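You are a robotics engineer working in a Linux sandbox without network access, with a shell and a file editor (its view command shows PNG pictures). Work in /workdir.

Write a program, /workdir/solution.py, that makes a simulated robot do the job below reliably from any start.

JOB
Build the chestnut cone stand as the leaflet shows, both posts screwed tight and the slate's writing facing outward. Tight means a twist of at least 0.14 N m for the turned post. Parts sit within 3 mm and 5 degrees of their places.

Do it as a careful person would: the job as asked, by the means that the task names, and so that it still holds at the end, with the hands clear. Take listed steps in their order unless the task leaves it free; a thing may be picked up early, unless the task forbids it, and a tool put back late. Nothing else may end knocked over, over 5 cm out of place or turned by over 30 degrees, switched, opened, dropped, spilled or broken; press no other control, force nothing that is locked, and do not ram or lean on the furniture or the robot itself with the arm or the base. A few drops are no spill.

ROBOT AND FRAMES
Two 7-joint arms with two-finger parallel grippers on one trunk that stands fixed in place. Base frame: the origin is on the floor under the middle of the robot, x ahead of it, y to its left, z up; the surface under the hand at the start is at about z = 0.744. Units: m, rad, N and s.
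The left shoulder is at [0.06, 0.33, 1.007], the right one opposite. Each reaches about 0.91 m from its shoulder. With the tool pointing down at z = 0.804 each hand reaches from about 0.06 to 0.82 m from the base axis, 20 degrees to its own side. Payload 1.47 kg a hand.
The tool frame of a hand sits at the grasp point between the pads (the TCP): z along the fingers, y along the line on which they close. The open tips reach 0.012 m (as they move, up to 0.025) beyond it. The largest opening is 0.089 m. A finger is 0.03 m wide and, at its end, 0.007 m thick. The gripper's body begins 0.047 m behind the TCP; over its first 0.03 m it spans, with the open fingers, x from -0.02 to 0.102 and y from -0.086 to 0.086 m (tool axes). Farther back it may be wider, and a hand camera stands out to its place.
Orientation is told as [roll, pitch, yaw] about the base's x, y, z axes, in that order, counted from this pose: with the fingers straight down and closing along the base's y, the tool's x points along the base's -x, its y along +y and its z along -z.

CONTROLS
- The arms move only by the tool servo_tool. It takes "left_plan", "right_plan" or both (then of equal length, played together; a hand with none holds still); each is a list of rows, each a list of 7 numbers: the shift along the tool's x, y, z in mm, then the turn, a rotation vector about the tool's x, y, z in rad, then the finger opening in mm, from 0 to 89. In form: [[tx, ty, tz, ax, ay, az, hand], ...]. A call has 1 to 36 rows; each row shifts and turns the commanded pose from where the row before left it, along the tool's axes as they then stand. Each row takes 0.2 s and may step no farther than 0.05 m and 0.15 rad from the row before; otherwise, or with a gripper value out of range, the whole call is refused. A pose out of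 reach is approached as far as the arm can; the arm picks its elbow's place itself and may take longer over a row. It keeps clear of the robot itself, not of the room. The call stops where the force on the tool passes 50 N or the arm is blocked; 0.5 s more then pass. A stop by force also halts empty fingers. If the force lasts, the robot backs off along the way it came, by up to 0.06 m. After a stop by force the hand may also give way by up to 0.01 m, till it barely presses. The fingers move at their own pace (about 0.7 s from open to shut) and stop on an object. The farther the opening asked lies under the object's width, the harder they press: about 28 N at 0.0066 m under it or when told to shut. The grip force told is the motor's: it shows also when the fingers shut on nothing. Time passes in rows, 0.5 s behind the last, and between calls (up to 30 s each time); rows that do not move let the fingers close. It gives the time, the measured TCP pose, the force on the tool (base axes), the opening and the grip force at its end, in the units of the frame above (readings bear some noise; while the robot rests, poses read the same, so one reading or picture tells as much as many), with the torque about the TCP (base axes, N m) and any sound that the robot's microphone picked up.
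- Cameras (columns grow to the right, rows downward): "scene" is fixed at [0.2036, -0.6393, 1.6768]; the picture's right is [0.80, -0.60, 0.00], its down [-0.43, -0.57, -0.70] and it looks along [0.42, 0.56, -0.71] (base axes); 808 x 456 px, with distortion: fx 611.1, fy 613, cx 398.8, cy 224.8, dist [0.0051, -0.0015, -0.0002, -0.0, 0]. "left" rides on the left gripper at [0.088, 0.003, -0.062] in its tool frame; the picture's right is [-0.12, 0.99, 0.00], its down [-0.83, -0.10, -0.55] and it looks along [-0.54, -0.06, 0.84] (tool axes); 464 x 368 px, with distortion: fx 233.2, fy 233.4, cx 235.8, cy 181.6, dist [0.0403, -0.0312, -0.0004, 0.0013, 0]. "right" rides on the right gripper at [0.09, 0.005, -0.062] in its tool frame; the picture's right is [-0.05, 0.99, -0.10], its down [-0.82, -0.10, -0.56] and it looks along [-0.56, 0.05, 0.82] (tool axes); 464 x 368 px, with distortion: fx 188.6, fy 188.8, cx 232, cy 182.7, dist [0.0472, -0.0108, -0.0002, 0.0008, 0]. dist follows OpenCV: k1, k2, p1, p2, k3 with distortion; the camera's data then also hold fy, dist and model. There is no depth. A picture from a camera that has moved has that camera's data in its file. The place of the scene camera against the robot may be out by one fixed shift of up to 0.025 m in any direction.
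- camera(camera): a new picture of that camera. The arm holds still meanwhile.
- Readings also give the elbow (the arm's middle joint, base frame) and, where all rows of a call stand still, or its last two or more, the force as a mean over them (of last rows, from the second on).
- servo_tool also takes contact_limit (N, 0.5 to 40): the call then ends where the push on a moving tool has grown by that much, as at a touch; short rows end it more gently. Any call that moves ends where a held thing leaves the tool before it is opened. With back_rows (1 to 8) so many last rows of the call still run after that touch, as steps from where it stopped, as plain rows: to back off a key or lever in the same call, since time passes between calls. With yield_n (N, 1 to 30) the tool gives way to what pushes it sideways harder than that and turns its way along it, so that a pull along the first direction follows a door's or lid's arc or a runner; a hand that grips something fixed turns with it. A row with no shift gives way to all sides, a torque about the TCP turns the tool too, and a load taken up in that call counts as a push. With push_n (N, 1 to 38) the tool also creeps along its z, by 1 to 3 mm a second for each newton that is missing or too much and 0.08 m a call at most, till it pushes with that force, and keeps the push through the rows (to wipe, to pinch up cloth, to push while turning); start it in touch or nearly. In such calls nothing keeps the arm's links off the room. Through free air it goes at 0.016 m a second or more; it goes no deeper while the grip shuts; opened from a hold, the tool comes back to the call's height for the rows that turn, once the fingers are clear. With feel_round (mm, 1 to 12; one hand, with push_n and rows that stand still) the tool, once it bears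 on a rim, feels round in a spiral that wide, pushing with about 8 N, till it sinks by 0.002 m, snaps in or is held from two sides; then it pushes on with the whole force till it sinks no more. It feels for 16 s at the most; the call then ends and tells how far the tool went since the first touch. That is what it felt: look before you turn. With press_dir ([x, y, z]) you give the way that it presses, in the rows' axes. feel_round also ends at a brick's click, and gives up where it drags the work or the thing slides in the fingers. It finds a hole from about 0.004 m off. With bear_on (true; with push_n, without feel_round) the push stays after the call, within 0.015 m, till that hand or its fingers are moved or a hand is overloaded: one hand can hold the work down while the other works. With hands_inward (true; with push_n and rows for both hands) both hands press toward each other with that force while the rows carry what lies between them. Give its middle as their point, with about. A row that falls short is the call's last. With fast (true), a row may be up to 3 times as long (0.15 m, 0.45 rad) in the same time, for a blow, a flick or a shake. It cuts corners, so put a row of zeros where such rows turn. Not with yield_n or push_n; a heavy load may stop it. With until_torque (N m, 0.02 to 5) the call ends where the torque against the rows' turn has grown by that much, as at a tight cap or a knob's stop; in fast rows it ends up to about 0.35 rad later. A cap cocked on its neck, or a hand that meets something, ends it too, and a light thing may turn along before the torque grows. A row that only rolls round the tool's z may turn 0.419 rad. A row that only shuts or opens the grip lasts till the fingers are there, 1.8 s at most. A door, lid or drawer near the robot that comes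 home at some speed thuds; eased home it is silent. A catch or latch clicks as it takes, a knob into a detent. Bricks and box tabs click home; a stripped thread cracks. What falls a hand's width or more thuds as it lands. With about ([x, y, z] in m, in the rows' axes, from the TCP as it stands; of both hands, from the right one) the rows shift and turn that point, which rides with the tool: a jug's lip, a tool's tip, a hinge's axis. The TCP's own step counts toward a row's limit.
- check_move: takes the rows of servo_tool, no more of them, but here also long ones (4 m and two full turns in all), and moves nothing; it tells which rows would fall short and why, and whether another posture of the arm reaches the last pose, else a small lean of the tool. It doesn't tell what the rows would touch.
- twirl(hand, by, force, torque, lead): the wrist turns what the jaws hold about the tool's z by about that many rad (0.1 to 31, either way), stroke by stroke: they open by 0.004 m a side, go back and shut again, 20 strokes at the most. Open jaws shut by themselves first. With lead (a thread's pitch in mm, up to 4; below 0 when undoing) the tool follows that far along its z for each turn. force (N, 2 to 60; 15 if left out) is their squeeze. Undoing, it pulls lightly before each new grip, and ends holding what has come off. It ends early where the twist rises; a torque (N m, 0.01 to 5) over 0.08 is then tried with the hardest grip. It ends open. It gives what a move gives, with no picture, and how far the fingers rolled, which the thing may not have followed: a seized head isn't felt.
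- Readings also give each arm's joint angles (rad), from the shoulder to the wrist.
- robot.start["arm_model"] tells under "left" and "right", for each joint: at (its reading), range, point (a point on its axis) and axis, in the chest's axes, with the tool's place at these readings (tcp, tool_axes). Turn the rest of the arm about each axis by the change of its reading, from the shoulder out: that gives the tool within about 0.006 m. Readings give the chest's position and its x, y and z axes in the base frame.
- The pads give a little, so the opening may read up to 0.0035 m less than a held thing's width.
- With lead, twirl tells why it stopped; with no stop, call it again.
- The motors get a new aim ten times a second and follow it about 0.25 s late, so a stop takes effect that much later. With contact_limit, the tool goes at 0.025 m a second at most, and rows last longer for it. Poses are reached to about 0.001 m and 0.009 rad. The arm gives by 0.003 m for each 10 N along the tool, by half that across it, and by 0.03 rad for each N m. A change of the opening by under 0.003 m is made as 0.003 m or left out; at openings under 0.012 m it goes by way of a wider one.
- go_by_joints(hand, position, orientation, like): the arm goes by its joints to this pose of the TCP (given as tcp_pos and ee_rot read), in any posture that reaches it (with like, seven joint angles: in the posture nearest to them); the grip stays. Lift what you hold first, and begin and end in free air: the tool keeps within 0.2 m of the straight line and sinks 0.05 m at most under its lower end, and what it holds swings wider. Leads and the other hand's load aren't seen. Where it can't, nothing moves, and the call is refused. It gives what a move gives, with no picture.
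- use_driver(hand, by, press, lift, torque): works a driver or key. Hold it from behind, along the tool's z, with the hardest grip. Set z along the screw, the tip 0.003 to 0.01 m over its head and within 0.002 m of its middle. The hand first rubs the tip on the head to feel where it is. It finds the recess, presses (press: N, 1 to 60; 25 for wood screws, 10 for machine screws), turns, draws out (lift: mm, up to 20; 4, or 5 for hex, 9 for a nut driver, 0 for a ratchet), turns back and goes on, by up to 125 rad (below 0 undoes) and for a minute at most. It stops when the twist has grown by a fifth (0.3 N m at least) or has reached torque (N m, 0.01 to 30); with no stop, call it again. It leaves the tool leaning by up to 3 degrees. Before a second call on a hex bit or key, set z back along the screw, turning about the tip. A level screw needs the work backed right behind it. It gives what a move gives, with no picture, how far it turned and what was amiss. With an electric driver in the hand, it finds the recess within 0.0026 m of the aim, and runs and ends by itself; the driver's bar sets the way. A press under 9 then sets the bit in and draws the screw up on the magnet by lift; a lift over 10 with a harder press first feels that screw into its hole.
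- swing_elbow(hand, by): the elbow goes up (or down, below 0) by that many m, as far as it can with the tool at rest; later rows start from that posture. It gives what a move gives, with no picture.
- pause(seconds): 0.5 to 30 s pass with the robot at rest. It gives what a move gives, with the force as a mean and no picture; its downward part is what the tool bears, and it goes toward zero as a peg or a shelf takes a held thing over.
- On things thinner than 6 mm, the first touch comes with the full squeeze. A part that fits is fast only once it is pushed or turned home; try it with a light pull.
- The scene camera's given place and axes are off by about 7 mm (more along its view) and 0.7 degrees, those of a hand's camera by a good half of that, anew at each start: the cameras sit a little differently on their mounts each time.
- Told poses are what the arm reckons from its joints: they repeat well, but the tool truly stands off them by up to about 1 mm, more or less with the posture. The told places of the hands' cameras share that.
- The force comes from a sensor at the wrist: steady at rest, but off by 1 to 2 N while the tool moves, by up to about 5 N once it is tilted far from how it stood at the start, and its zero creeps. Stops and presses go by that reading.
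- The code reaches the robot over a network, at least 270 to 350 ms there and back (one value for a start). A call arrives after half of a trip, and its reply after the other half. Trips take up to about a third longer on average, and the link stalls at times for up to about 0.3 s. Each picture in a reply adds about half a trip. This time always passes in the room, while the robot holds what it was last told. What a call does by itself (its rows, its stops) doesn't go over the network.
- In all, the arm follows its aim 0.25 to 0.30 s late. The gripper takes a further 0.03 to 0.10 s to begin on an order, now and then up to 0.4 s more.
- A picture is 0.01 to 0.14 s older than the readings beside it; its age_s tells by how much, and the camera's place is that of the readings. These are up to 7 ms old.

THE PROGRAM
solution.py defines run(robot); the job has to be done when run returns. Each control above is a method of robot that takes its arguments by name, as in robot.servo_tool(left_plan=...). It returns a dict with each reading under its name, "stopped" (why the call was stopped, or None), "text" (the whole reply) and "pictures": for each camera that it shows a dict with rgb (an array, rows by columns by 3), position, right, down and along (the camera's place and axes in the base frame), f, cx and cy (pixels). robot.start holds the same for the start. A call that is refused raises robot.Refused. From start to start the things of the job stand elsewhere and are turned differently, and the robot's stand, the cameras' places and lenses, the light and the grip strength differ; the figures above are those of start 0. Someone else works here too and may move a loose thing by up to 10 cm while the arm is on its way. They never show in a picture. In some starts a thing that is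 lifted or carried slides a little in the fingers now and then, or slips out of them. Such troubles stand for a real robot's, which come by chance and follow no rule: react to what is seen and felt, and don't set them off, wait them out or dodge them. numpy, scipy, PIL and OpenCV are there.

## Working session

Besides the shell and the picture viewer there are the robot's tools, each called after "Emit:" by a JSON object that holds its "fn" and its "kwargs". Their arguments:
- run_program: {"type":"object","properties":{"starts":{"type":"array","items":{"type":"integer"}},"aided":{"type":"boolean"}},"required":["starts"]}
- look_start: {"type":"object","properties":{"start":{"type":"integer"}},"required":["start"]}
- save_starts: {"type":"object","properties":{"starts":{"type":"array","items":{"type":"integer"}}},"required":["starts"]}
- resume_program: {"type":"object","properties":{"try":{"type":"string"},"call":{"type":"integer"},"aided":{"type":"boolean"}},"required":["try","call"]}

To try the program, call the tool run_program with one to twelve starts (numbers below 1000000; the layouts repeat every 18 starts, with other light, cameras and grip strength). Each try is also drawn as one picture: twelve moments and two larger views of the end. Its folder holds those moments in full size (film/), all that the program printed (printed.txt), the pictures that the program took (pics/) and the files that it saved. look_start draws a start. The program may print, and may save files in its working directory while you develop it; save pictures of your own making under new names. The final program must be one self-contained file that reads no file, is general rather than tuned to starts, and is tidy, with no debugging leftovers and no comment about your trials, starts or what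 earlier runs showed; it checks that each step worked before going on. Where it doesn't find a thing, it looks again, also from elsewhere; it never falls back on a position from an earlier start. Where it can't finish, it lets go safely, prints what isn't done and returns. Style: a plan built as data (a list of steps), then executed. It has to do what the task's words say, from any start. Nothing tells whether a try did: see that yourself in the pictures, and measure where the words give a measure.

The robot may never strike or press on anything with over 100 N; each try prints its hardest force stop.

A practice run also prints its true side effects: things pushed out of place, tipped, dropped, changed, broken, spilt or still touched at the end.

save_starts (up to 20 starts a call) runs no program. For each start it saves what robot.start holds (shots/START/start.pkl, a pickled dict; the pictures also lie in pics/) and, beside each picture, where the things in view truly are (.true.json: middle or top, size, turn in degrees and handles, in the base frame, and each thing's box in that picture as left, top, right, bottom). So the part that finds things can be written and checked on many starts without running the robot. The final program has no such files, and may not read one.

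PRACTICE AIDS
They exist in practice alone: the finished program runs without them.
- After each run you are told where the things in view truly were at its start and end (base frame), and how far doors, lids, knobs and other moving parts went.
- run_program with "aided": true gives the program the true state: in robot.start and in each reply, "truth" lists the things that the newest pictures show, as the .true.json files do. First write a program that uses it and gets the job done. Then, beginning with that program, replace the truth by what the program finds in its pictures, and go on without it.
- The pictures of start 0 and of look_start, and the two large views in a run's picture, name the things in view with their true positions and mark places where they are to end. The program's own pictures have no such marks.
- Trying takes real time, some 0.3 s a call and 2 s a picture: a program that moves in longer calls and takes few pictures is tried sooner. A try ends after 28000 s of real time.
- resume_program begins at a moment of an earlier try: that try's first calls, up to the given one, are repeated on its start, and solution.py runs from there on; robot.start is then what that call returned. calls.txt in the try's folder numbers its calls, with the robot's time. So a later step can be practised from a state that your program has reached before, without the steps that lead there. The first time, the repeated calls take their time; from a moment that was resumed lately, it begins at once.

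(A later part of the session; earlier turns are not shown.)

Emit:
{"fn": "run_program", "kwargs": {"starts": [36,37,41,43,44,46,48,38,45], "aided": true}}

```text
start 36: the program ran to its end; ended at 1192 s after 452 calls; force stops 0; side effects: none; picture: runs/032_start36/film.png
truly, at the start (base frame, m): marble foot middle [0.563, -0.015, 0.761], turned -133.0 degrees; holed rail middle [0.832, -0.015, 0.751], turned 95.0 degrees; paper cone middle [0.73, 0.222, 0.76], turned 78.0 degrees; paper cone middle [0.736, 0.307, 0.76], turned 88.0 degrees; paper cone middle [0.712, 0.391, 0.76], turned 106.0 degrees; price slate middle [0.829, -0.302, 0.782], turned 88.0 degrees; turned post middle [0.677, -0.335, 0.757], turned 129.0 degrees; turned post middle [0.555, -0.313, 0.757], turned 163.0 degrees
truly, at the end (base frame, m): marble foot middle [0.562, -0.015, 0.761], turned -133.0 degrees; holed rail middle [0.574, -0.026, 0.866], turned 47.0 degrees; paper cone middle [0.518, -0.088, 0.846], turned 92.0 degrees; paper cone middle [0.574, -0.027, 0.846], turned 32.0 degrees; paper cone middle [0.632, 0.035, 0.846], turned 2.0 degrees; price slate middle [0.532, 0.013, 0.792], turned -133.0 degrees; turned post middle [0.469, -0.137, 0.825], turned 154.0 degrees; turned post middle [0.678, 0.085, 0.825], turned 48.0 degrees
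INJECT post 1 59
first post: the post SLIP
INJECT rail 16 63
rail: the rail SLIP
INJECT cone 25 88
second cone: the cone SLIP
INJECT slate 1 138
slate: the slate SLIP
The stand is built.

start 37: the program ran to its end; ended at 1146 s after 418 calls; force stops 0; side effects: none; picture: runs/032_start37/film.png
truly, at the start (base frame, m): marble foot middle [0.476, 0.117, 0.746], turned -27.0 degrees; holed rail middle [0.748, 0.066, 0.737], turned -80.0 degrees; paper cone middle [0.641, 0.295, 0.745], turned 114.0 degrees; paper cone middle [0.635, 0.388, 0.745], turned 100.0 degrees; paper cone middle [0.74, -0.289, 0.745], turned -165.0 degrees; price slate middle [0.619, 0.492, 0.764], turned 2.0 degrees; turned post middle [0.54, -0.067, 0.743], turned 53.0 degrees; turned post middle [0.484, -0.177, 0.743], turned -137.0 degrees
truly, at the end (base frame, m): marble foot middle [0.477, 0.118, 0.746], turned -27.0 degrees; holed rail middle [0.483, 0.129, 0.838], turned -27.0 degrees; paper cone middle [0.549, 0.097, 0.821], turned -12.0 degrees; paper cone middle [0.417, 0.164, 0.821], turned -12.0 degrees; paper cone middle [0.484, 0.129, 0.821], turned 108.0 degrees; price slate middle [0.46, 0.085, 0.773], turned -27.0 degrees; turned post middle [0.364, 0.191, 0.802], turned -148.0 degrees; turned post middle [0.602, 0.069, 0.802], turned 93.0 degrees
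INJECT post 25 95
second post: the post SLIP
INJECT rail 16 49
rail: the rail SLIP
INJECT cone 40 120
second cone: the cone SLIP
INJECT slate 16 117
slate: the slate SLIP
The stand is built.

start 41: the program ran to its end; ended at 112 s after 51 calls; force stops 0; side effects: none; picture: runs/032_start41/film.png
truly, at the start (base frame, m): marble foot middle [0.617, 0.105, 0.76], turned -63.0 degrees; holed rail middle [0.836, 0.041, 0.751], turned 83.0 degrees; paper cone middle [0.679, 0.32, 0.76], turned 78.0 degrees; paper cone middle [0.686, 0.521, 0.76], turned 83.0 degrees; paper cone middle [0.765, -0.289, 0.76], turned 11.0 degrees; price slate middle [0.69, 0.39, 0.779], turned -176.0 degrees; turned post middle [0.597, -0.248, 0.757], turned -87.0 degrees; turned post middle [0.864, -0.181, 0.757], turned 51.0 degrees; slate holder middle [0.69, 0.39, 0.753], turned 4.0 degrees
truly, at the end (base frame, m): marble foot middle [0.617, 0.105, 0.76], turned -63.0 degrees; paper cone middle [0.679, 0.32, 0.76], turned 78.0 degrees; paper cone middle [0.686, 0.521, 0.76], turned 83.0 degrees; paper cone middle [0.765, -0.289, 0.76], turned 11.0 degrees; price slate middle [0.69, 0.39, 0.779], turned -176.0 degrees; turned post middle [0.597, -0.248, 0.757], turned -87.0 degrees; turned post middle [0.864, -0.181, 0.757], turned 51.0 degrees; slate holder middle [0.69, 0.39, 0.753], turned 4.0 degrees
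 (most recent call last):
  File "solution.py", line 2375, in run
    try: _run(robot)
         ~~~~^^^^^^^
  File "solution.py", line 2251, in run
    went_well = carry_out(scene, open_steps[0], look_first=not went_well)
  File "solution.py", line 2370, in carry_out
    r = _carry(scene, step, look_first or bool(_RESUME and _RESUME.pop('look', 0)))
  File "solution.py", line 2235, in carry_out
    step.action(scene)
    ~~~~~~~~~~~^^^^^^^
  File "solution.py", line 1934, in push_foot
    _, arm, _, tool, way = stroke
    ^^^^^^^^^^^^^^^^^^^^
ValueError: too many values to unpack (expected 5)

start 43: the program ran to its end; ended at 1325 s after 523 calls; force stops 0; side effects: none; picture: runs/032_start43/film.png
truly, at the start (base frame, m): marble foot middle [0.685, -0.004, 0.76], turned -78.0 degrees; holed rail middle [0.856, 0.087, 0.75], turned -91.0 degrees; paper cone middle [0.676, 0.288, 0.76], turned 101.0 degrees; paper cone middle [0.67, 0.38, 0.76], turned 95.0 degrees; paper cone middle [0.672, 0.493, 0.76], turned 82.0 degrees; price slate middle [0.856, -0.177, 0.78], turned 96.0 degrees; turned post middle [0.612, -0.222, 0.757], turned -170.0 degrees; turned post middle [0.566, -0.349, 0.757], turned -71.0 degrees; slate holder middle [0.856, -0.177, 0.752], turned -84.0 degrees
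truly, at the end (base frame, m): marble foot middle [0.685, -0.004, 0.76], turned -78.0 degrees; holed rail middle [0.7, -0.001, 0.86], turned -78.0 degrees; paper cone middle [0.682, 0.078, 0.841], turned 132.0 degrees; paper cone middle [0.7, -0.002, 0.841], turned 117.0 degrees; paper cone middle [0.717, -0.079, 0.841], turned 100.0 degrees; price slate middle [0.875, -0.174, 0.764], turned 94.0 degrees; turned post middle [0.73, -0.142, 0.821], turned 31.0 degrees; turned post middle [0.669, 0.14, 0.821], turned -110.0 degrees; slate holder middle [0.852, -0.174, 0.752], turned -84.0 degrees; cone stand leaflet middle [1.027, 0.058, 0.888], turned -89.0 degrees
first post: the post SLIP
INJECT post 16 65
first post: the post SLIP
first post: the post SLIP
first post: the post SLIP
INJECT rail 1 24
rail: the rail SLIP
first cone: the cone SLIP
INJECT cone 40 141
second cone: the cone SLIP
second cone: the cone SLIP
INJECT slate 1 174
slate: the slate SLIP
n make_handy(scene, Slate, slate_edge_grasps)
  File "solution.py", line 2320, in g
    try: r = f(*a, **k)
             ~^^^^^^^^^
  File "solution.py", line 1779, in make_handy
    return shove(scene, things)
  File "solution.py", line 2320, in g
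    try: r = f(*a, **k)
             ~^^^^^^^^^
  File "solution.py", line 1759, in shove
    begin_stroke(scene, thing, stroke, play=25)
    ~~~~~~~~~~~~^^^^^^^^^^^^^^^^^^^^^^^^^^^^^^^
  File "solution.py", line 1709, in begin_stroke
    _, arm, joints, tool, _ = stroke
    ^^^^^^^^^^^^^^^^^^^^^^^
ValueError: too many values to unpack (expected 5)

start 44: the program ran to its end; ended at 1123 s after 416 calls; force stops 0; side effects: none; picture: runs/032_start44/film.png
truly, at the start (base frame, m): marble foot middle [0.496, -0.111, 0.755], turned -170.0 degrees; holed rail middle [0.731, -0.021, 0.745], turned 90.0 degrees; paper cone middle [0.708, 0.38, 0.754], turned -87.0 degrees; paper cone middle [0.688, 0.302, 0.754], turned 72.0 degrees; paper cone middle [0.654, -0.32, 0.754], turned 5.0 degrees; price slate middle [0.712, 0.223, 0.775], turned -25.0 degrees; turned post middle [0.483, -0.441, 0.751], turned 82.0 degrees; turned post middle [0.484, -0.316, 0.751], turned -179.0 degrees; slate holder middle [0.712, 0.223, 0.747], turned 155.0 degrees
truly, at the end (base frame, m): marble foot middle [0.496, -0.111, 0.755], turned -170.0 degrees; holed rail middle [0.499, -0.127, 0.855], turned 10.0 degrees; paper cone middle [0.499, -0.127, 0.835], turned 10.0 degrees; paper cone middle [0.421, -0.141, 0.835], turned 25.0 degrees; paper cone middle [0.577, -0.114, 0.835], turned -170.0 degrees; price slate middle [0.489, -0.072, 0.784], turned -170.0 degrees; turned post middle [0.641, -0.102, 0.815], turned -63.0 degrees
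INJECT post 18 18
first post: the post did not come tight
INJECT rail 8 61
rail: the rail SLIP
INJECT cone 25 66
second cone: the cone SLIP
INJECT slate 1 85
slate: the slate SLIP
The stand is built.

start 46: the program ran to its end; ended at 85 s after 41 calls; force stops 0; side effects: none; picture: runs/032_start46/film.png
truly, at the start (base frame, m): marble foot middle [0.573, -0.018, 0.754], turned -10.0 degrees; holed rail middle [0.865, -0.074, 0.743], turned -92.0 degrees; paper cone middle [0.725, 0.17, 0.753], turned 87.0 degrees; paper cone middle [0.715, 0.264, 0.753], turned 89.0 degrees; paper cone middle [0.717, 0.337, 0.753], turned 110.0 degrees; price slate middle [0.83, -0.44, 0.775], turned 101.0 degrees; turned post middle [0.555, -0.26, 0.75], turned -41.0 degrees; turned post middle [0.673, -0.251, 0.75], turned -179.0 degrees
truly, at the end (base frame, m): marble foot middle [0.573, -0.018, 0.754], turned -10.0 degrees; holed rail middle [0.865, -0.074, 0.743], turned -92.0 degrees; paper cone middle [0.725, 0.17, 0.753], turned 87.0 degrees; paper cone middle [0.715, 0.264, 0.753], turned 89.0 degrees; paper cone middle [0.717, 0.337, 0.753], turned 110.0 degrees; price slate middle [0.83, -0.44, 0.775], turned 101.0 degrees; turned post middle [0.555, -0.26, 0.75], turned -41.0 degrees; turned post middle [0.673, -0.251, 0.75], turned -179.0 degrees
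 (most recent call last):
  File "solution.py", line 2375, in run
    try: _run(robot)
         ~~~~^^^^^^^
  File "solution.py", line 2251, in run
    went_well = carry_out(scene, open_steps[0], look_first=not went_well)
  File "solution.py", line 2370, in carry_out
    r = _carry(scene, step, look_first or bool(_RESUME and _RESUME.pop('look', 0)))
  File "solution.py", line 2235, in carry_out
    step.action(scene)
    ~~~~~~~~~~~^^^^^^^
  File "solution.py", line 1934, in push_foot
    _, arm, _, tool, way = stroke
    ^^^^^^^^^^^^^^^^^^^^
ValueError: too many values to unpack (expected 5)

start 48: the program ran to its end; ended at 1317 s after 495 calls; force stops 0; side effects: none; picture: runs/032_start48/film.png
truly, at the start (base frame, m): marble foot middle [0.566, -0.109, 0.758], turned 149.0 degrees; holed rail middle [0.819, -0.147, 0.747], turned 84.0 degrees; paper cone middle [0.669, 0.082, 0.757], turned 90.0 degrees; paper cone middle [0.69, 0.198, 0.757], turned 101.0 degrees; paper cone middle [0.691, 0.288, 0.757], turned 105.0 degrees; price slate middle [0.698, -0.511, 0.779], turned 104.0 degrees; turned post middle [0.584, -0.389, 0.754], turned -4.0 degrees; turned post middle [0.464, -0.521, 0.754], turned 28.0 degrees
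truly, at the end (base frame, m): marble foot middle [0.566, -0.109, 0.758], turned 149.0 degrees; holed rail middle [0.558, -0.122, 0.863], turned 149.0 degrees; paper cone middle [0.485, -0.081, 0.843], turned -31.0 degrees; paper cone middle [0.557, -0.123, 0.843], turned -31.0 degrees; paper cone middle [0.631, -0.166, 0.843], turned -16.0 degrees; price slate middle [0.587, -0.073, 0.788], turned 149.0 degrees; turned post middle [0.427, -0.045, 0.822], turned -18.0 degrees; turned post middle [0.689, -0.2, 0.822], turned -1.0 degrees
INJECT post 16 20
first post: the post did not come tight
INJECT rail 8 53
rail: the rail SLIP
INJECT cone 1 137
third cone: the cone SLIP
INJECT slate 1 188
slate: the slate SLIP
INJECT lean
The stand is built.

start 38: the program ran to its end; ended at 80 s after 42 calls; force stops 0; side effects: none; picture: runs/032_start38/film.png
truly, at the start (base frame, m): marble foot middle [0.594, 0.085, 0.75], turned -10.0 degrees; holed rail middle [0.88, -0.106, 0.739], turned 78.0 degrees; paper cone middle [0.724, 0.271, 0.749], turned 83.0 degrees; paper cone middle [0.71, 0.371, 0.749], turned 73.0 degrees; paper cone middle [0.686, 0.433, 0.749], turned 87.0 degrees; price slate middle [0.747, -0.347, 0.771], turned 114.0 degrees; turned post middle [0.502, -0.284, 0.746], turned -5.0 degrees; turned post middle [0.717, -0.093, 0.746], turned -44.0 degrees
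truly, at the end (base frame, m): marble foot middle [0.594, 0.085, 0.75], turned -10.0 degrees; holed rail middle [0.88, -0.106, 0.739], turned 78.0 degrees; paper cone middle [0.724, 0.271, 0.749], turned 83.0 degrees; paper cone middle [0.71, 0.371, 0.749], turned 73.0 degrees; paper cone middle [0.686, 0.433, 0.749], turned 87.0 degrees; price slate middle [0.747, -0.347, 0.771], turned 114.0 degrees; turned post middle [0.502, -0.284, 0.746], turned -5.0 degrees; turned post middle [0.717, -0.093, 0.746], turned -44.0 degrees; slate holder middle [0.747, -0.347, 0.741], turned -66.0 degrees
 (most recent call last):
  File "solution.py", line 2375, in run
    try: _run(robot)
         ~~~~^^^^^^^
  File "solution.py", line 2251, in run
    went_well = carry_out(scene, open_steps[0], look_first=not went_well)
  File "solution.py", line 2370, in carry_out
    r = _carry(scene, step, look_first or bool(_RESUME and _RESUME.pop('look', 0)))
  File "solution.py", line 2235, in carry_out
    step.action(scene)
    ~~~~~~~~~~~^^^^^^^
  File "solution.py", line 1934, in push_foot
    _, arm, _, tool, way = stroke
    ^^^^^^^^^^^^^^^^^^^^
ValueError: too many values to unpack (expected 5)

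start 45: the program ran to its end; ended at 1128 s after 425 calls; force stops 0; side effects: none; picture: runs/032_start45/film.png
truly, at the start (base frame, m): marble foot middle [0.534, -0.006, 0.763], turned 168.0 degrees; holed rail middle [0.834, -0.059, 0.752], turned -73.0 degrees; paper cone middle [0.663, 0.242, 0.762], turned 81.0 degrees; paper cone middle [0.81, -0.351, 0.762], turned 155.0 degrees; paper cone middle [0.682, 0.402, 0.762], turned 99.0 degrees; price slate middle [0.688, 0.328, 0.783], turned -7.0 degrees; turned post middle [0.691, -0.392, 0.759], turned -166.0 degrees; turned post middle [0.657, -0.259, 0.759], turned -73.0 degrees
truly, at the end (base frame, m): marble foot middle [0.533, -0.005, 0.763], turned 168.0 degrees; holed rail middle [0.531, -0.02, 0.865], turned 168.0 degrees; paper cone middle [0.611, -0.038, 0.845], turned -26.0 degrees; paper cone middle [0.449, -0.004, 0.845], turned 168.0 degrees; paper cone middle [0.531, -0.022, 0.845], turned -11.0 degrees; price slate middle [0.541, 0.034, 0.792], turned 168.0 degrees; turned post middle [0.675, -0.05, 0.824], turned 13.0 degrees; turned post middle [0.386, 0.01, 0.824], turned -3.0 degrees
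INJECT post 1 71
first post: the post SLIP
INJECT rail 1 78
rail: the rail SLIP
INJECT cone 16 76
third cone: the cone SLIP
INJECT slate 1 109
slate: the slate SLIP
The stand is built.
```

```bash
cd /workdir && wc -l src/*.py && cat src/f_handling.py
```

```text
   205 src/a_geometry.py
   274 src/b_things.py
   274 src/c_vision.py
   298 src/d_arm.py
   257 src/e_scene.py
   478 src/f_handling.py
   466 src/g_steps.py
  2252 total


# ---------------------------------------------------------------- grasps

# pose: of the tool, in the thing's frame; opening: on the way in and out; width: in the grip; out: how it is lifted
Grasp = namedtuple('Grasp', 'cost pose opening width out')
# pose: where the thing is let go; rise: the way from there to where it comes in from
Target = namedtuple('Target', 'cost pose rise')
Transfer = namedtuple('Transfer', 'cost arm thing grasp joints')
# tool: where the shut fingers begin; way: the shift that they make; press: how hard they bear down meanwhile (N)
Stroke = namedtuple('Stroke', 'cost arm joints tool way press', defaults=[0.0])

LIFT = 60.0
HOVER = shift(z=-75)  # from a grasp back to where the hand looks at the thing once more


def pinch(site, floor, opening, width, depths):
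    """The tool pose that grips at a site (z along the fingers), as deep as the floor allows; None if too shallow."""
    corners = place(site, grid([-FINGER_HALF_WIDTH, FINGER_HALF_WIDTH], [-1, 1], [0]) * [1, (opening + width) / 4 + 5, 1])
    depth = min((corners[:, Z].min() - floor) / max(-site[Z, Z], 1e-3), depths[1])
    return site @ shift(z=depth - tip_length(width)) if depth >= depths[0] else None


def beside_axis(thing, height):
    """A frame on a round thing's axis: x along the axis, z as far upward as it can be."""
    axis = thing.pose[:3, Z]
    across = unit(np.cross(UP + [1e-3, 0, 0], axis))
    return frame(np.c_[axis, across, np.cross(axis, across)], thing.point(0, 0, height))


def sites(origin, pitches, leans=(0,)):
    """Grip sites (pitch, lean, pose) from above a frame, with the fingers closing along its y."""
    return [(pitch, lean, origin @ turn(X, radians(lean)) @ turn(Y, radians(pitch)) @ turn(Z, flip) @ DOWN)
            for pitch, lean, flip in product(pitches, leans, (0, pi))]


def as_grasps(thing, rows, out=LIFT * UP):
    return [Grasp(cost, inv(thing.pose) @ tool, opening, width, out)
            for cost, tool, opening, width in rows if tool is not None]


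def post_side_grasps(post):
    width, rows = 24 * post.scale, []
    floor = post.centre[Z] - width / 2 + 1.5
    for height, room in product((52, 66), (22, 9)):
        for pitch, lean, site in sites(beside_axis(post, height), range(-50, 51, 10), (0, -12, 12)):
            cost = abs(pitch - 35) / 40 + abs(lean) / 8 + (height > 60) * 0.2 + (room < 20) * 0.5
            least = 4 - FINGER_HALF_WIDTH * np.tan(radians(abs(pitch))) * 0.7
            rows.append((cost, pinch(site, floor, width + room, width, (least, 18)), width + room, width))
    return as_grasps(post, rows)


def post_top_grasps(post):
    width = 24 * post.scale
    grip = post.pose @ shift(z=85 * post.scale - 14)
    return as_grasps(post, [(0, grip @ turn(Z, yaw) @ DOWN, width + 26, width) for yaw in circle(12)])


def cone_grasps(cone):
    rows, lying = [], cone.pose[Z, Z] < 0.7
    leans = (0, -10, 10, -20, 20, -28, 28, -35, 35) if lying else range(-180, 180, 20)
    for height in (140, 130, 116, 100):
        for pitch, lean, site in sites(beside_axis(cone, height), (-45, -30, -20, -10, 0, 10, 20, 35, 55), leans):
            width = 2 * cone.radius(height + FINGER_HALF_WIDTH / np.cos(radians(pitch)) / cone.scale) * cone.scale
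            cost = (140 - height) / 40 + abs(pitch - 15) / 40 + lying * abs(lean) / 20
            opening = width + (7 if lying and abs(lean) > 25 else 10)
            rows.append((cost, pinch(site, cone.pose[Z, 3] - 1, opening, width, (4, 16)), opening, width))
    return as_grasps(cone, rows, LIFT * UP if lying else 130 * cone.scale * cone.pose[:3, Z])


def rail_web_grasps(rail):
    """The fingertips' lower corners in two of the big holes: enough to slide the rail, though not to carry it."""
    rows, dip = [], 12 * rail.scale - 2.5
    for x, pitch in product((-40, 40), radians(range(-44, 45, 8))):
        steep, flat = dip * np.tan(abs(pitch)), dip / np.tan(abs(pitch))
        chord = min(steep + flat, 2 * FINGER_HALF_WIDTH / np.cos(pitch))
        width = 80 * rail.scale - np.sqrt((45.4 * rail.scale) ** 2 - chord ** 2)
        corner = frame(rail.pose[:3, :3], rail.point(x, 0, 12)) @ turn(Z, pi / 2) @ shift(z=-dip)
        tip = corner @ shift(np.sign(pitch) * (chord / 2 - steep)) @ turn(Y, pitch) @ shift(-np.sign(pitch) * FINGER_HALF_WIDTH)
        rows += [(4 * abs(pitch), tip @ shift(z=tip_length(width)) @ turn(Z, flip) @ DOWN, width + 16, width) for flip in (0, pi)]
    return as_grasps(rail, rows, 0 * UP)


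def rail_grasps(rail, places=range(-60, 61, 20)):
    """Grips across the rail's width."""
    rows, width = [], 58 * rail.scale
    for x in places:
        floor = rail.point(x, 0, 0)[Z] + 1.5
        for pitch, _, site in sites(frame(rail.pose[:3, :3], rail.point(x, 0, 12)), range(-32, 33, 8)):
            rows.append((abs(pitch) / 25 + abs(x) / 35, pinch(site, floor, width, width, (-4, 12)), width + 16, width))
    return as_grasps(rail, rows)


def rail_sliding_grasps(rail):
    return rail_web_grasps(rail) + rail_grasps(rail, (-145, -120, -95, 95, 120, 145))


def slate_grasps(slate):
    """Grips over the upper edge. Far from the shoulder the slate is drawn out of its holder leaning."""
    grasps, width = [], 7 * slate.scale
    for x, lean in product((0, -40, 40), (0, -6, 6, -12, 12, -18, 18, -24, 24)):
        leaning = turn(X, radians(lean))
        for pitch, _, site in sites(shift(x * slate.scale, 0, 60 * slate.scale), (0, -15, 15, -30, 30)):
            tool = pinch(site, 60 * slate.scale - 26 - abs(pitch) / 8, width, width, (0, 30))
            cost = abs(pitch) / 30 + abs(lean) / 6 + 0.2 * (x == 0)
            grasps.append(Grasp(cost, leaning @ tool, 30 + 1.7 * abs(lean), width, LIFT * (slate.pose @ leaning)[:3, Z]))
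    return grasps


def slate_edge_grasps(slate):
    """Grips across a slate that lies flat, near one of its ends."""
    rows, width = [], 60 * slate.scale
    axes = slate.pose[:3, :3] @ spin(X, -np.sign(slate.pose[Z, Y]) * pi / 2)
    for x in (-42, 42):
        middle = slate.point(x, 0, 30)
        for pitch, _, site in sites(frame(axes, middle), range(-24, 25, 8)):
            rows.append((abs(pitch) / 10, pinch(site, middle[Z] - 2.5, width, width, (-5, 3)), width + 16, width))
    return as_grasps(slate, rows)


def hold_of(thing, grasp):
    """The thing's pose in the tool frame once it is gripped; a slate takes on the lean of the fingers."""
    if isinstance(thing, Slate) and grasp.width < 20:
        out = grasp.out @ thing.pose[:3, :3]
        return inv(grasp.pose) @ turn(X, np.arctan2(-out[Y], out[Z]))
    return inv(grasp.pose)


# ---------------------------------------------------------------- planning a transfer

def cheapest(options, price, limit=150, enough=8):
    """The best result of price(*option), whose first item is a cost that is never under the option's own."""
    results = []
    for option in islice(sorted((o for o in options if o[0] < np.inf), key=lambda o: o[0]), limit):
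        if len(results) == enough or any(option[0] > result[0] - 0.1 for result in results):
            break
        if result := price(*option):
            results.append(result)
    return min(results, key=lambda result: result[0], default=None)


def crowding(arm, thing, pose, tools, opening):
    """A cost for how near the hand comes at these tool poses to other things; endless if it would touch one."""
    balls = hand_balls(opening)
    centres, radii = place(tools, balls[:, :3]), balls[:, 3]
    own = thing.distance(place(thing.pose @ inv(pose), centres)) - radii
    room = gap(arm.scene.besides(thing), centres, radii).min()
    if min(room, own.min(), gap([arm.scene.room], centres, radii).min()) < 1:
        return np.inf
    return max(10 - room, 0) ** 2 / 40


def plan_placing(arm, thing, hold, opening, start, targets):
    """The best target with its cost, the poses that carry a thing to above it and the postures from there on."""
    def price(cost, target, joints):
        tool = target.pose @ inv(hold)
        above = shift(*target.rise) @ tool
        inward = np.concatenate([line(above, tool, 10), line(tool, tool @ BACK, 10)])
        cost += crowding(arm, thing, target.pose, inward[-7:], opening)
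        balls = hand_balls(opening)
        if cost == np.inf or gap(obstacles, place(inward, balls[:, :3]), balls[:, 3]).min() < 1:
            return None
        path = arm.servo_path(joints, line(tool, above, 30))
        if path is None or arm.clearance(joints, balls, obstacles) < 1:
            return None
        carriage = arm.carriage(start, path[-1], arm.tool_balls(opening, (thing, hold)), obstacles, inward[::2])
        return carriage and (cost + max(awkwardness(carriage[1]).max() - awkwardness(joints), 0), target, *carriage)
    obstacles, options = arm.scene.besides(thing), []
    for target in targets:
        effort, joints = arm.posture(target.pose @ inv(hold), start)
        options.append((target.cost + effort, target, joints))
    return cheapest(options, price)


def plan_picking(arm, thing, grasp, joints):
    """The extra cost of a grasp and the postures before it and after lifting, or None if it cannot be made."""
    tool = thing.pose @ grasp.pose
    cost = crowding(arm, thing, thing.pose, line(tool @ HOVER, tool, 8), grasp.opening)
    if cost == np.inf or arm.clearance(joints, hand_balls(grasp.opening), arm.obstacles()) < 1:
        return None
    paths = [arm.servo_path(joints, line(tool, end, 40)) for end in (tool @ HOVER, shift(*grasp.out) @ tool)]
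    return None if any(path is None for path in paths) else (cost, paths[0][-1], paths[1][-1])


def reachable(arms, things, grasps_of):
    """Options (cost, arm, thing, grasp, posture) for all the grasps that an arm can reach."""
    options = []
    for thing in things:
        for grasp, arm in product(grasps_of(thing), arms):
            effort, joints = arm.posture(thing.pose @ grasp.pose, arm.joints)
            if joints is not None:
                options.append((grasp.cost + effort, arm, thing, grasp, joints))
    return options


def plan_transfer(arms, things, grasps_of, targets):
    """The best way to take one of the things so that it can be put at one of the targets, or None."""
    def price(cost, arm, thing, grasp, joints):
        picking = plan_picking(arm, thing, grasp, joints)
        placing = picking and plan_placing(
            arm, thing, hold_of(thing, grasp), release_opening(thing, grasp.width), picking[2], targets)
        return placing and Transfer(cost + picking[0] + max(placing[0] - 1, 0), arm, thing, grasp, picking[1])
    return cheapest(reachable(arms, things, grasps_of), price, 400)


def release_opening(thing, width):
    return width + {Post: 20, Rail: 12, Cone: 8, Slate: 6}[type(thing)]


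# ---------------------------------------------------------------- taking and putting

def grasp_firmly(arm, thing, width):
    """Shuts the fingers on a thing; on a soft one step by step, until they press with about 10 N."""
    if thing.soft:
        arm.grip(width + 1)
        while arm.squeeze < 7.5 and arm.opening > width - 16:
            arm.grip(arm.opening - (max((10 - arm.squeeze) / 2.2, 3) if arm.squeeze > 1 else 3.5))
    else:
        arm.grip(width - 16)
    if arm.squeeze < 4 or arm.width < 2 or not -12 < arm.width - width < 5:
        raise Setback(f'the fingers did not close on the {thing.name}')


def reach_for(scene, plan):
    """Puts the open fingers round a thing as plan() says, after a last look from close by; gives the transfer."""
    for _ in range(3):
        transfer = plan()
        if not transfer:
            return None
        _, arm, thing, grasp, joints = transfer
        arm.other.park()
        arm.grip(min(arm.opening, grasp.opening))
        arm.go(joints)
        arm.grip(grasp.opening)
        if scene.confirm(thing, [arm.look()]) < 5:
            break
    tool = thing.pose @ grasp.pose
    arm.move(tool @ shift(z=-55))
    if arm.touch(tool, force=5, step=4) and apart(arm.pose, tool)[0] > 4:
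        raise Setback(f'the fingers met something on their way to the {thing.name}')
    return transfer


def take(scene, plan):
    """Takes a thing as plan() says; gives the arm that holds it, or None if there is no plan."""
    if not (transfer := reach_for(scene, plan)):
        return None
    _, arm, thing, grasp, _ = transfer
    tool = thing.pose @ grasp.pose
    grasp_firmly(arm, thing, grasp.width)
    drift = (inv(tool) @ arm.pose)[:3, 3] * [1, 0, 1]
    arm.held, arm.hold = thing, shift(*-drift) @ hold_of(thing, grasp)
    thing.pose = source = arm.pose @ arm.hold
    thing.askew = False
    scene.handled.add(type(thing))
    if arm.other.held:
        arm.way_back, source = [], shift(z=scene.room.table - source[Z, 3]) @ source
        let_go(arm.other)
    arm.source = Target(0, source, grasp.out)
    arm.move(shift(*grasp.out) @ tool, step=8)
    return arm


def check_hold(scene, arm, views):
    """Sees how the thing lies in the fingers now: it may have slid, most likely downward, or swung between the pads.

    Tells whether it was seen, as far as it is in view.
    """
    thing, tool = arm.held, arm.pose
    thing.pose = known = tool @ arm.hold
    share, count = agreement(thing, views, scene.things)
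    pads = tool @ turn(Y, np.arctan2(tool[Z, X], tool[Z, Z]))  # between the pads, with z upward
    slips = grid(range(-28, 29, 4), [0], range(-30, 21, 2), [0], 0.1 * np.sinh(np.linspace(-2, 2, 13)), [0])
    doubt = np.sqrt(abs(slips)) @ [3, 0, 0.5, 0, 22, 0] + 0.1 * np.maximum(slips[:, Z], 0)
    for swing in (0, 0.55, -0.55, 1.1, -1.1) if count > 10 else ():
        swung = turn(Y, swing) @ inv(pads) @ known
        thing.pose, poses = pads @ swung, pads @ nudge(slips) @ swung
        best = np.argmax(support(thing, poses, views) - doubt * (0.2 if swing else 1))
        thing.pose = poses[best]
        spread = thing.play_in_hand + np.array([2, 0, 1, 0, 0.03, 0]) * (2 if swing else slips[best] != 0)
        after, _ = fit(thing, views, scene.things, spread, pads, (5, 3, 2))
        if after > max(share - 0.03, 0.45):
            arm.hold, share = inv(tool) @ thing.pose, after
        if share > 0.35:
            break
    thing.pose = tool @ arm.hold
    return share > 0.25 or count < 25


def bring(arm, targets):
    """Carries the held thing slowly to above the best of the targets, and gives that target."""
    arm.other.park()
    placing = plan_placing(arm, arm.held, arm.hold, release_opening(arm.held, arm.width), arm.joints, targets)
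    if not placing:
        raise Setback(f'there is no way to bring the {arm.held.name} to its place')
    _, target, poses, onward = placing
    poses, onward = arm.low_road(slowly([arm.aim, *poses]), onward)
    arm.sweep(poses)
    arm.held.pose, arm.claim = arm.pose @ arm.hold, onward[::-3]
    return target


def present(scene, arm, targets):
    """Brings the held thing to above one of the targets, anew if it has swung in the fingers on the way.

    Gives that target, the arms that watch, and their pictures if these show the thing.
    """
    for _ in range(3):
        hold, target = arm.hold, bring(arm, targets)
        sides = [arm.pose[:3, Y], -arm.pose[:3, Y]] + [arm.pose[:3, Z]] * isinstance(arm.held, Cone)
        watcher = scene.face(arm.held, sides, 0.95, lower=0.7 * target.rise[Z])
        lookers = [arm, watcher] if watcher else [arm]
        views = [looker.look() for looker in lookers]
        seen = check_hold(scene, arm, views)
        if apart(hold, arm.hold)[1] < 0.15:
            break
    return target, lookers, views if seen else []


def is_down(arm, home, way, play):
    off = (arm.pose - home)[:3, 3]
    hand_rests = gap(arm.obstacles(), *arm.body(arm.joints, hand_balls(arm.width))) < 1.5
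    return off[Z] < (30 if hand_rests and arm.held.soft else play) and norm(np.cross(off, way)) < max(play + 2, 3.5)


def descend(arm, home, way, play, back_off):
    """Backs off upward, lines the tool up on its way to the home pose, and goes down that way until it touches."""
    raised = shift(z=back_off) @ arm.aim
    above = shift(*(raised - home)[Z, 3] * way) @ home
    arm.sweep(np.concatenate([line(arm.aim, raised, 4), line(raised, above, 5, 0.05)]))
    arm.touch(shift(*-(play + 2.5) * way) @ home, arm.held.press, step=3 if back_off else 4)
    return is_down(arm, home, way, play)


def set_in(scene, arm, targets, play, feel=False):
    """Lowers the held thing into its place on the stand; gives the arms that see it there.

    Where it is held up too early, it looks and aims anew, and then tries a little to either side.
    """
    target, lookers, views = present(scene, arm, targets)
    if not views:
        raise Setback(f'the {arm.held.name} is not seen where the fingers should hold it')
    on_foot, way = inv(scene.foot.pose) @ target.pose, unit(target.rise)
    for attempt, aside in enumerate((0, 0, 1.6, -1.6, 0)):
        if attempt:
            views = [looker.look() for looker in lookers]
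            check_hold(scene, arm, views)
        scene.confirm(scene.foot, views)
        home, slack = scene.foot.pose @ shift(aside) @ on_foot @ inv(arm.hold), play * (1 + attempt // 4)
        if is_down(arm, home, way, slack) or descend(arm, home, way, slack, 7 * bool(attempt)) or feel and arm.feel_in():
            return lookers
    arm.move(shift(*target.rise) @ home, step=8)
    raise Setback(f'the {arm.held.name} does not go down into its place')


def let_go(arm):
    thing = arm.held
    thing.pose, arm.held = arm.pose @ arm.hold, None
    arm.grip(release_opening(thing, arm.width + 2))
    arm.withdraw()
    return thing


def put_down(scene, arm, targets):
    """Leaves the held thing at one of the targets."""
    target = present(scene, arm, targets)[0]
    for back_off in (0, 7, 7):
        if descend(arm, target.pose @ inv(arm.hold), unit(target.rise), 12, back_off):
            break
    thing = let_go(arm)
    thing.pose = shift(z=(target.pose - thing.pose)[Z, 3]) @ thing.pose


def table_targets(thing, rest, spots, wish):
    """Three of the spots near a wish as targets in a rest pose; a lying thing best has its lower end away from the robot."""
    chosen = []
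    for spot in sorted(spots, key=lambda spot: norm(spot[:2] - wish)):
        if len(chosen) < 3 and all(norm(spot - other) > 70 for other in chosen):
            chosen.append(spot)
    return [Target(0.2 * rank + (1 + np.cos(yaw)) * rest[X, Z], shift(*spot) @ turn(Z, yaw) @ thing.sized(rest), 45 * UP)
            for rank, spot in enumerate(chosen) for yaw in circle(12)]


# ---------------------------------------------------------------- shifting what cannot be gripped

def plan_stroke(scene, thing, tools, way, cost):
    """The stroke from the first of these tool poses that lets a hand go this way with shut fingers, or None."""
    for tool, arm in product(tools, scene.arms):
        joints = arm.posture(tool, arm.joints)[1]
        if joints is not None and crowding(arm, thing, thing.pose, line(tool @ BACK, tool, 8), 0) < np.inf:
            poses = np.concatenate([line(tool, way @ tool, 3), line(way @ tool, way @ tool @ BACK, 10)])
            before, after = arm.servo_path(joints, line(tool, tool @ BACK, 20)), arm.servo_path(joints, poses)
            if before is not None and after is not None:
                if arm.clearance(after, hand_balls(0), arm.obstacles(thing)).min() > 1:
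                    return Stroke(cost, arm, before[-1], tool, way)
    return None


def begin_stroke(scene, thing, stroke, play):
    """Brings the shut fingers to within the play of where a stroke begins, after a last look from close by."""
    _, arm, joints, tool, _ = stroke
    arm.other.park()
    arm.grip(0)
    arm.go(joints)
    if scene.confirm(thing, [arm.look()]) > 4 or arm.touch(tool) and apart(arm.pose, tool)[0] > play:
        raise Setback(f'the fingers did not get to the {thing.name}')


def shoving_places(thing, heading):
    """Yields where fingertips can move a thing along the heading's y, behind it or on it, and how hard they press."""
    for aside in (0, -40, 40):
        section = grid([aside], range(-180, 181), np.arange(-5, 50, 0.5))
        _, along, height = section[thing.distance(place(heading, section)) <= 0].T
        if len(along):
            yield heading @ shift(aside, along.min() - 16, height[along < along.min() + 15].max() - 4), 0.0
            top = height[abs(along) < 2].max(initial=-99)
            if height[along < 0].max(initial=0) < top + 5:  # the fingertips would slide down a slope
                yield heading @ shift(aside, -9, top + 4) @ turn(Z, pi / 2), 5.0


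def plan_shove(scene, thing):
    """The stroke that takes a thing farthest from its neighbours and has not been tried in vain, or None."""
    def room(move):
        centres = thing.balls_at(shift(*move) @ thing.pose)[0]
        return np.minimum(scene.room.inside(centres) + 20, gap(scene.besides(thing), centres[:, None], 0))

    def price(cost, heading, move):
        for start, press in shoving_places(thing, heading):
            tilts = sorted(sites(start, (0, -12, 12, -24, 24), range(-30, 31, 10)), key=lambda site: np.hypot(*site[:2]))
            tools = [pinch(site, start[Z, 3], 0, 0, (-30, 30)) for *_, site in tilts]
            if stroke := plan_stroke(scene, thing, tools, shift(*move), cost):
                return stroke._replace(press=press)
        return None
    options = []
    for heading in shift(*thing.centre) @ turn(Z, circle(16)):
        move = 45 * heading[:3, Y]
        tried = sum(norm(origin - thing.centre) < 15 and norm(old - move) < 25 for origin, old in scene.shoves)
        if min(room(share * move).min() for share in (0.3, 0.6, 1)) > min(room(0 * move).min() - 1, 30):
            options.append((20 * tried + move[X] / 15 - np.sqrt(50 * np.maximum(room(move), 0)).mean(), heading, move))
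    return cheapest(options, price)


def shove(scene, things):
    """Moves one of these things clear of its neighbours with the fingertips, and looks where it has got to."""
    strokes = ((thing, plan_shove(scene, thing)) for thing in things if not thing.base)
    thing, stroke = next((pair for pair in strokes if pair[1]), (things[0], None))
    if not stroke:
        raise Setback(f'no {thing.name} can be gripped')
    arm = stroke.arm
    scene.shoves.append((thing.centre, stroke.way[:3, 3]))
    begin_stroke(scene, thing, stroke, play=25)
    if stroke.press:
        poses = np.concatenate([[arm.aim] * 5, line(arm.aim, stroke.way @ arm.aim, 1.5)])
        arm.follow(poses, push_n=stroke.press, press_dir=(-arm.aim[Z, :3]).tolist())
    else:
        arm.touch(stroke.way @ arm.aim, force=8)
    arm.aim = arm.pose
    arm.withdraw()
    scene.clear_hands()
    scene.forget(thing)
    scene.relearn()


def make_handy(scene, kind, grasps_of):
    """Moves a part that cannot be brought to its place in one go to where it can be gripped better."""
    things = sorted(next_parts(scene, kind), key=lambda thing: -thing.centre[X])
    for thing in things:
        targets = table_targets(thing, kind.rests[0], scene.free_spots(110, thing), (540, 0))
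        if arm := take(scene, lambda: plan_transfer(scene.arms, [thing], grasps_of, targets)):
            return put_down(scene, arm, targets)
    return shove(scene, things)


def next_parts(scene, kind):
    """The loose parts of a kind; those that lie in the way on the foot come first."""
    if not scene.loose(kind):
        raise Setback(f'no {kind.name} was found')
    return [thing for thing in scene.loose(kind) if scene.foot.distance(thing.centre) < 25] or scene.loose(kind)
```

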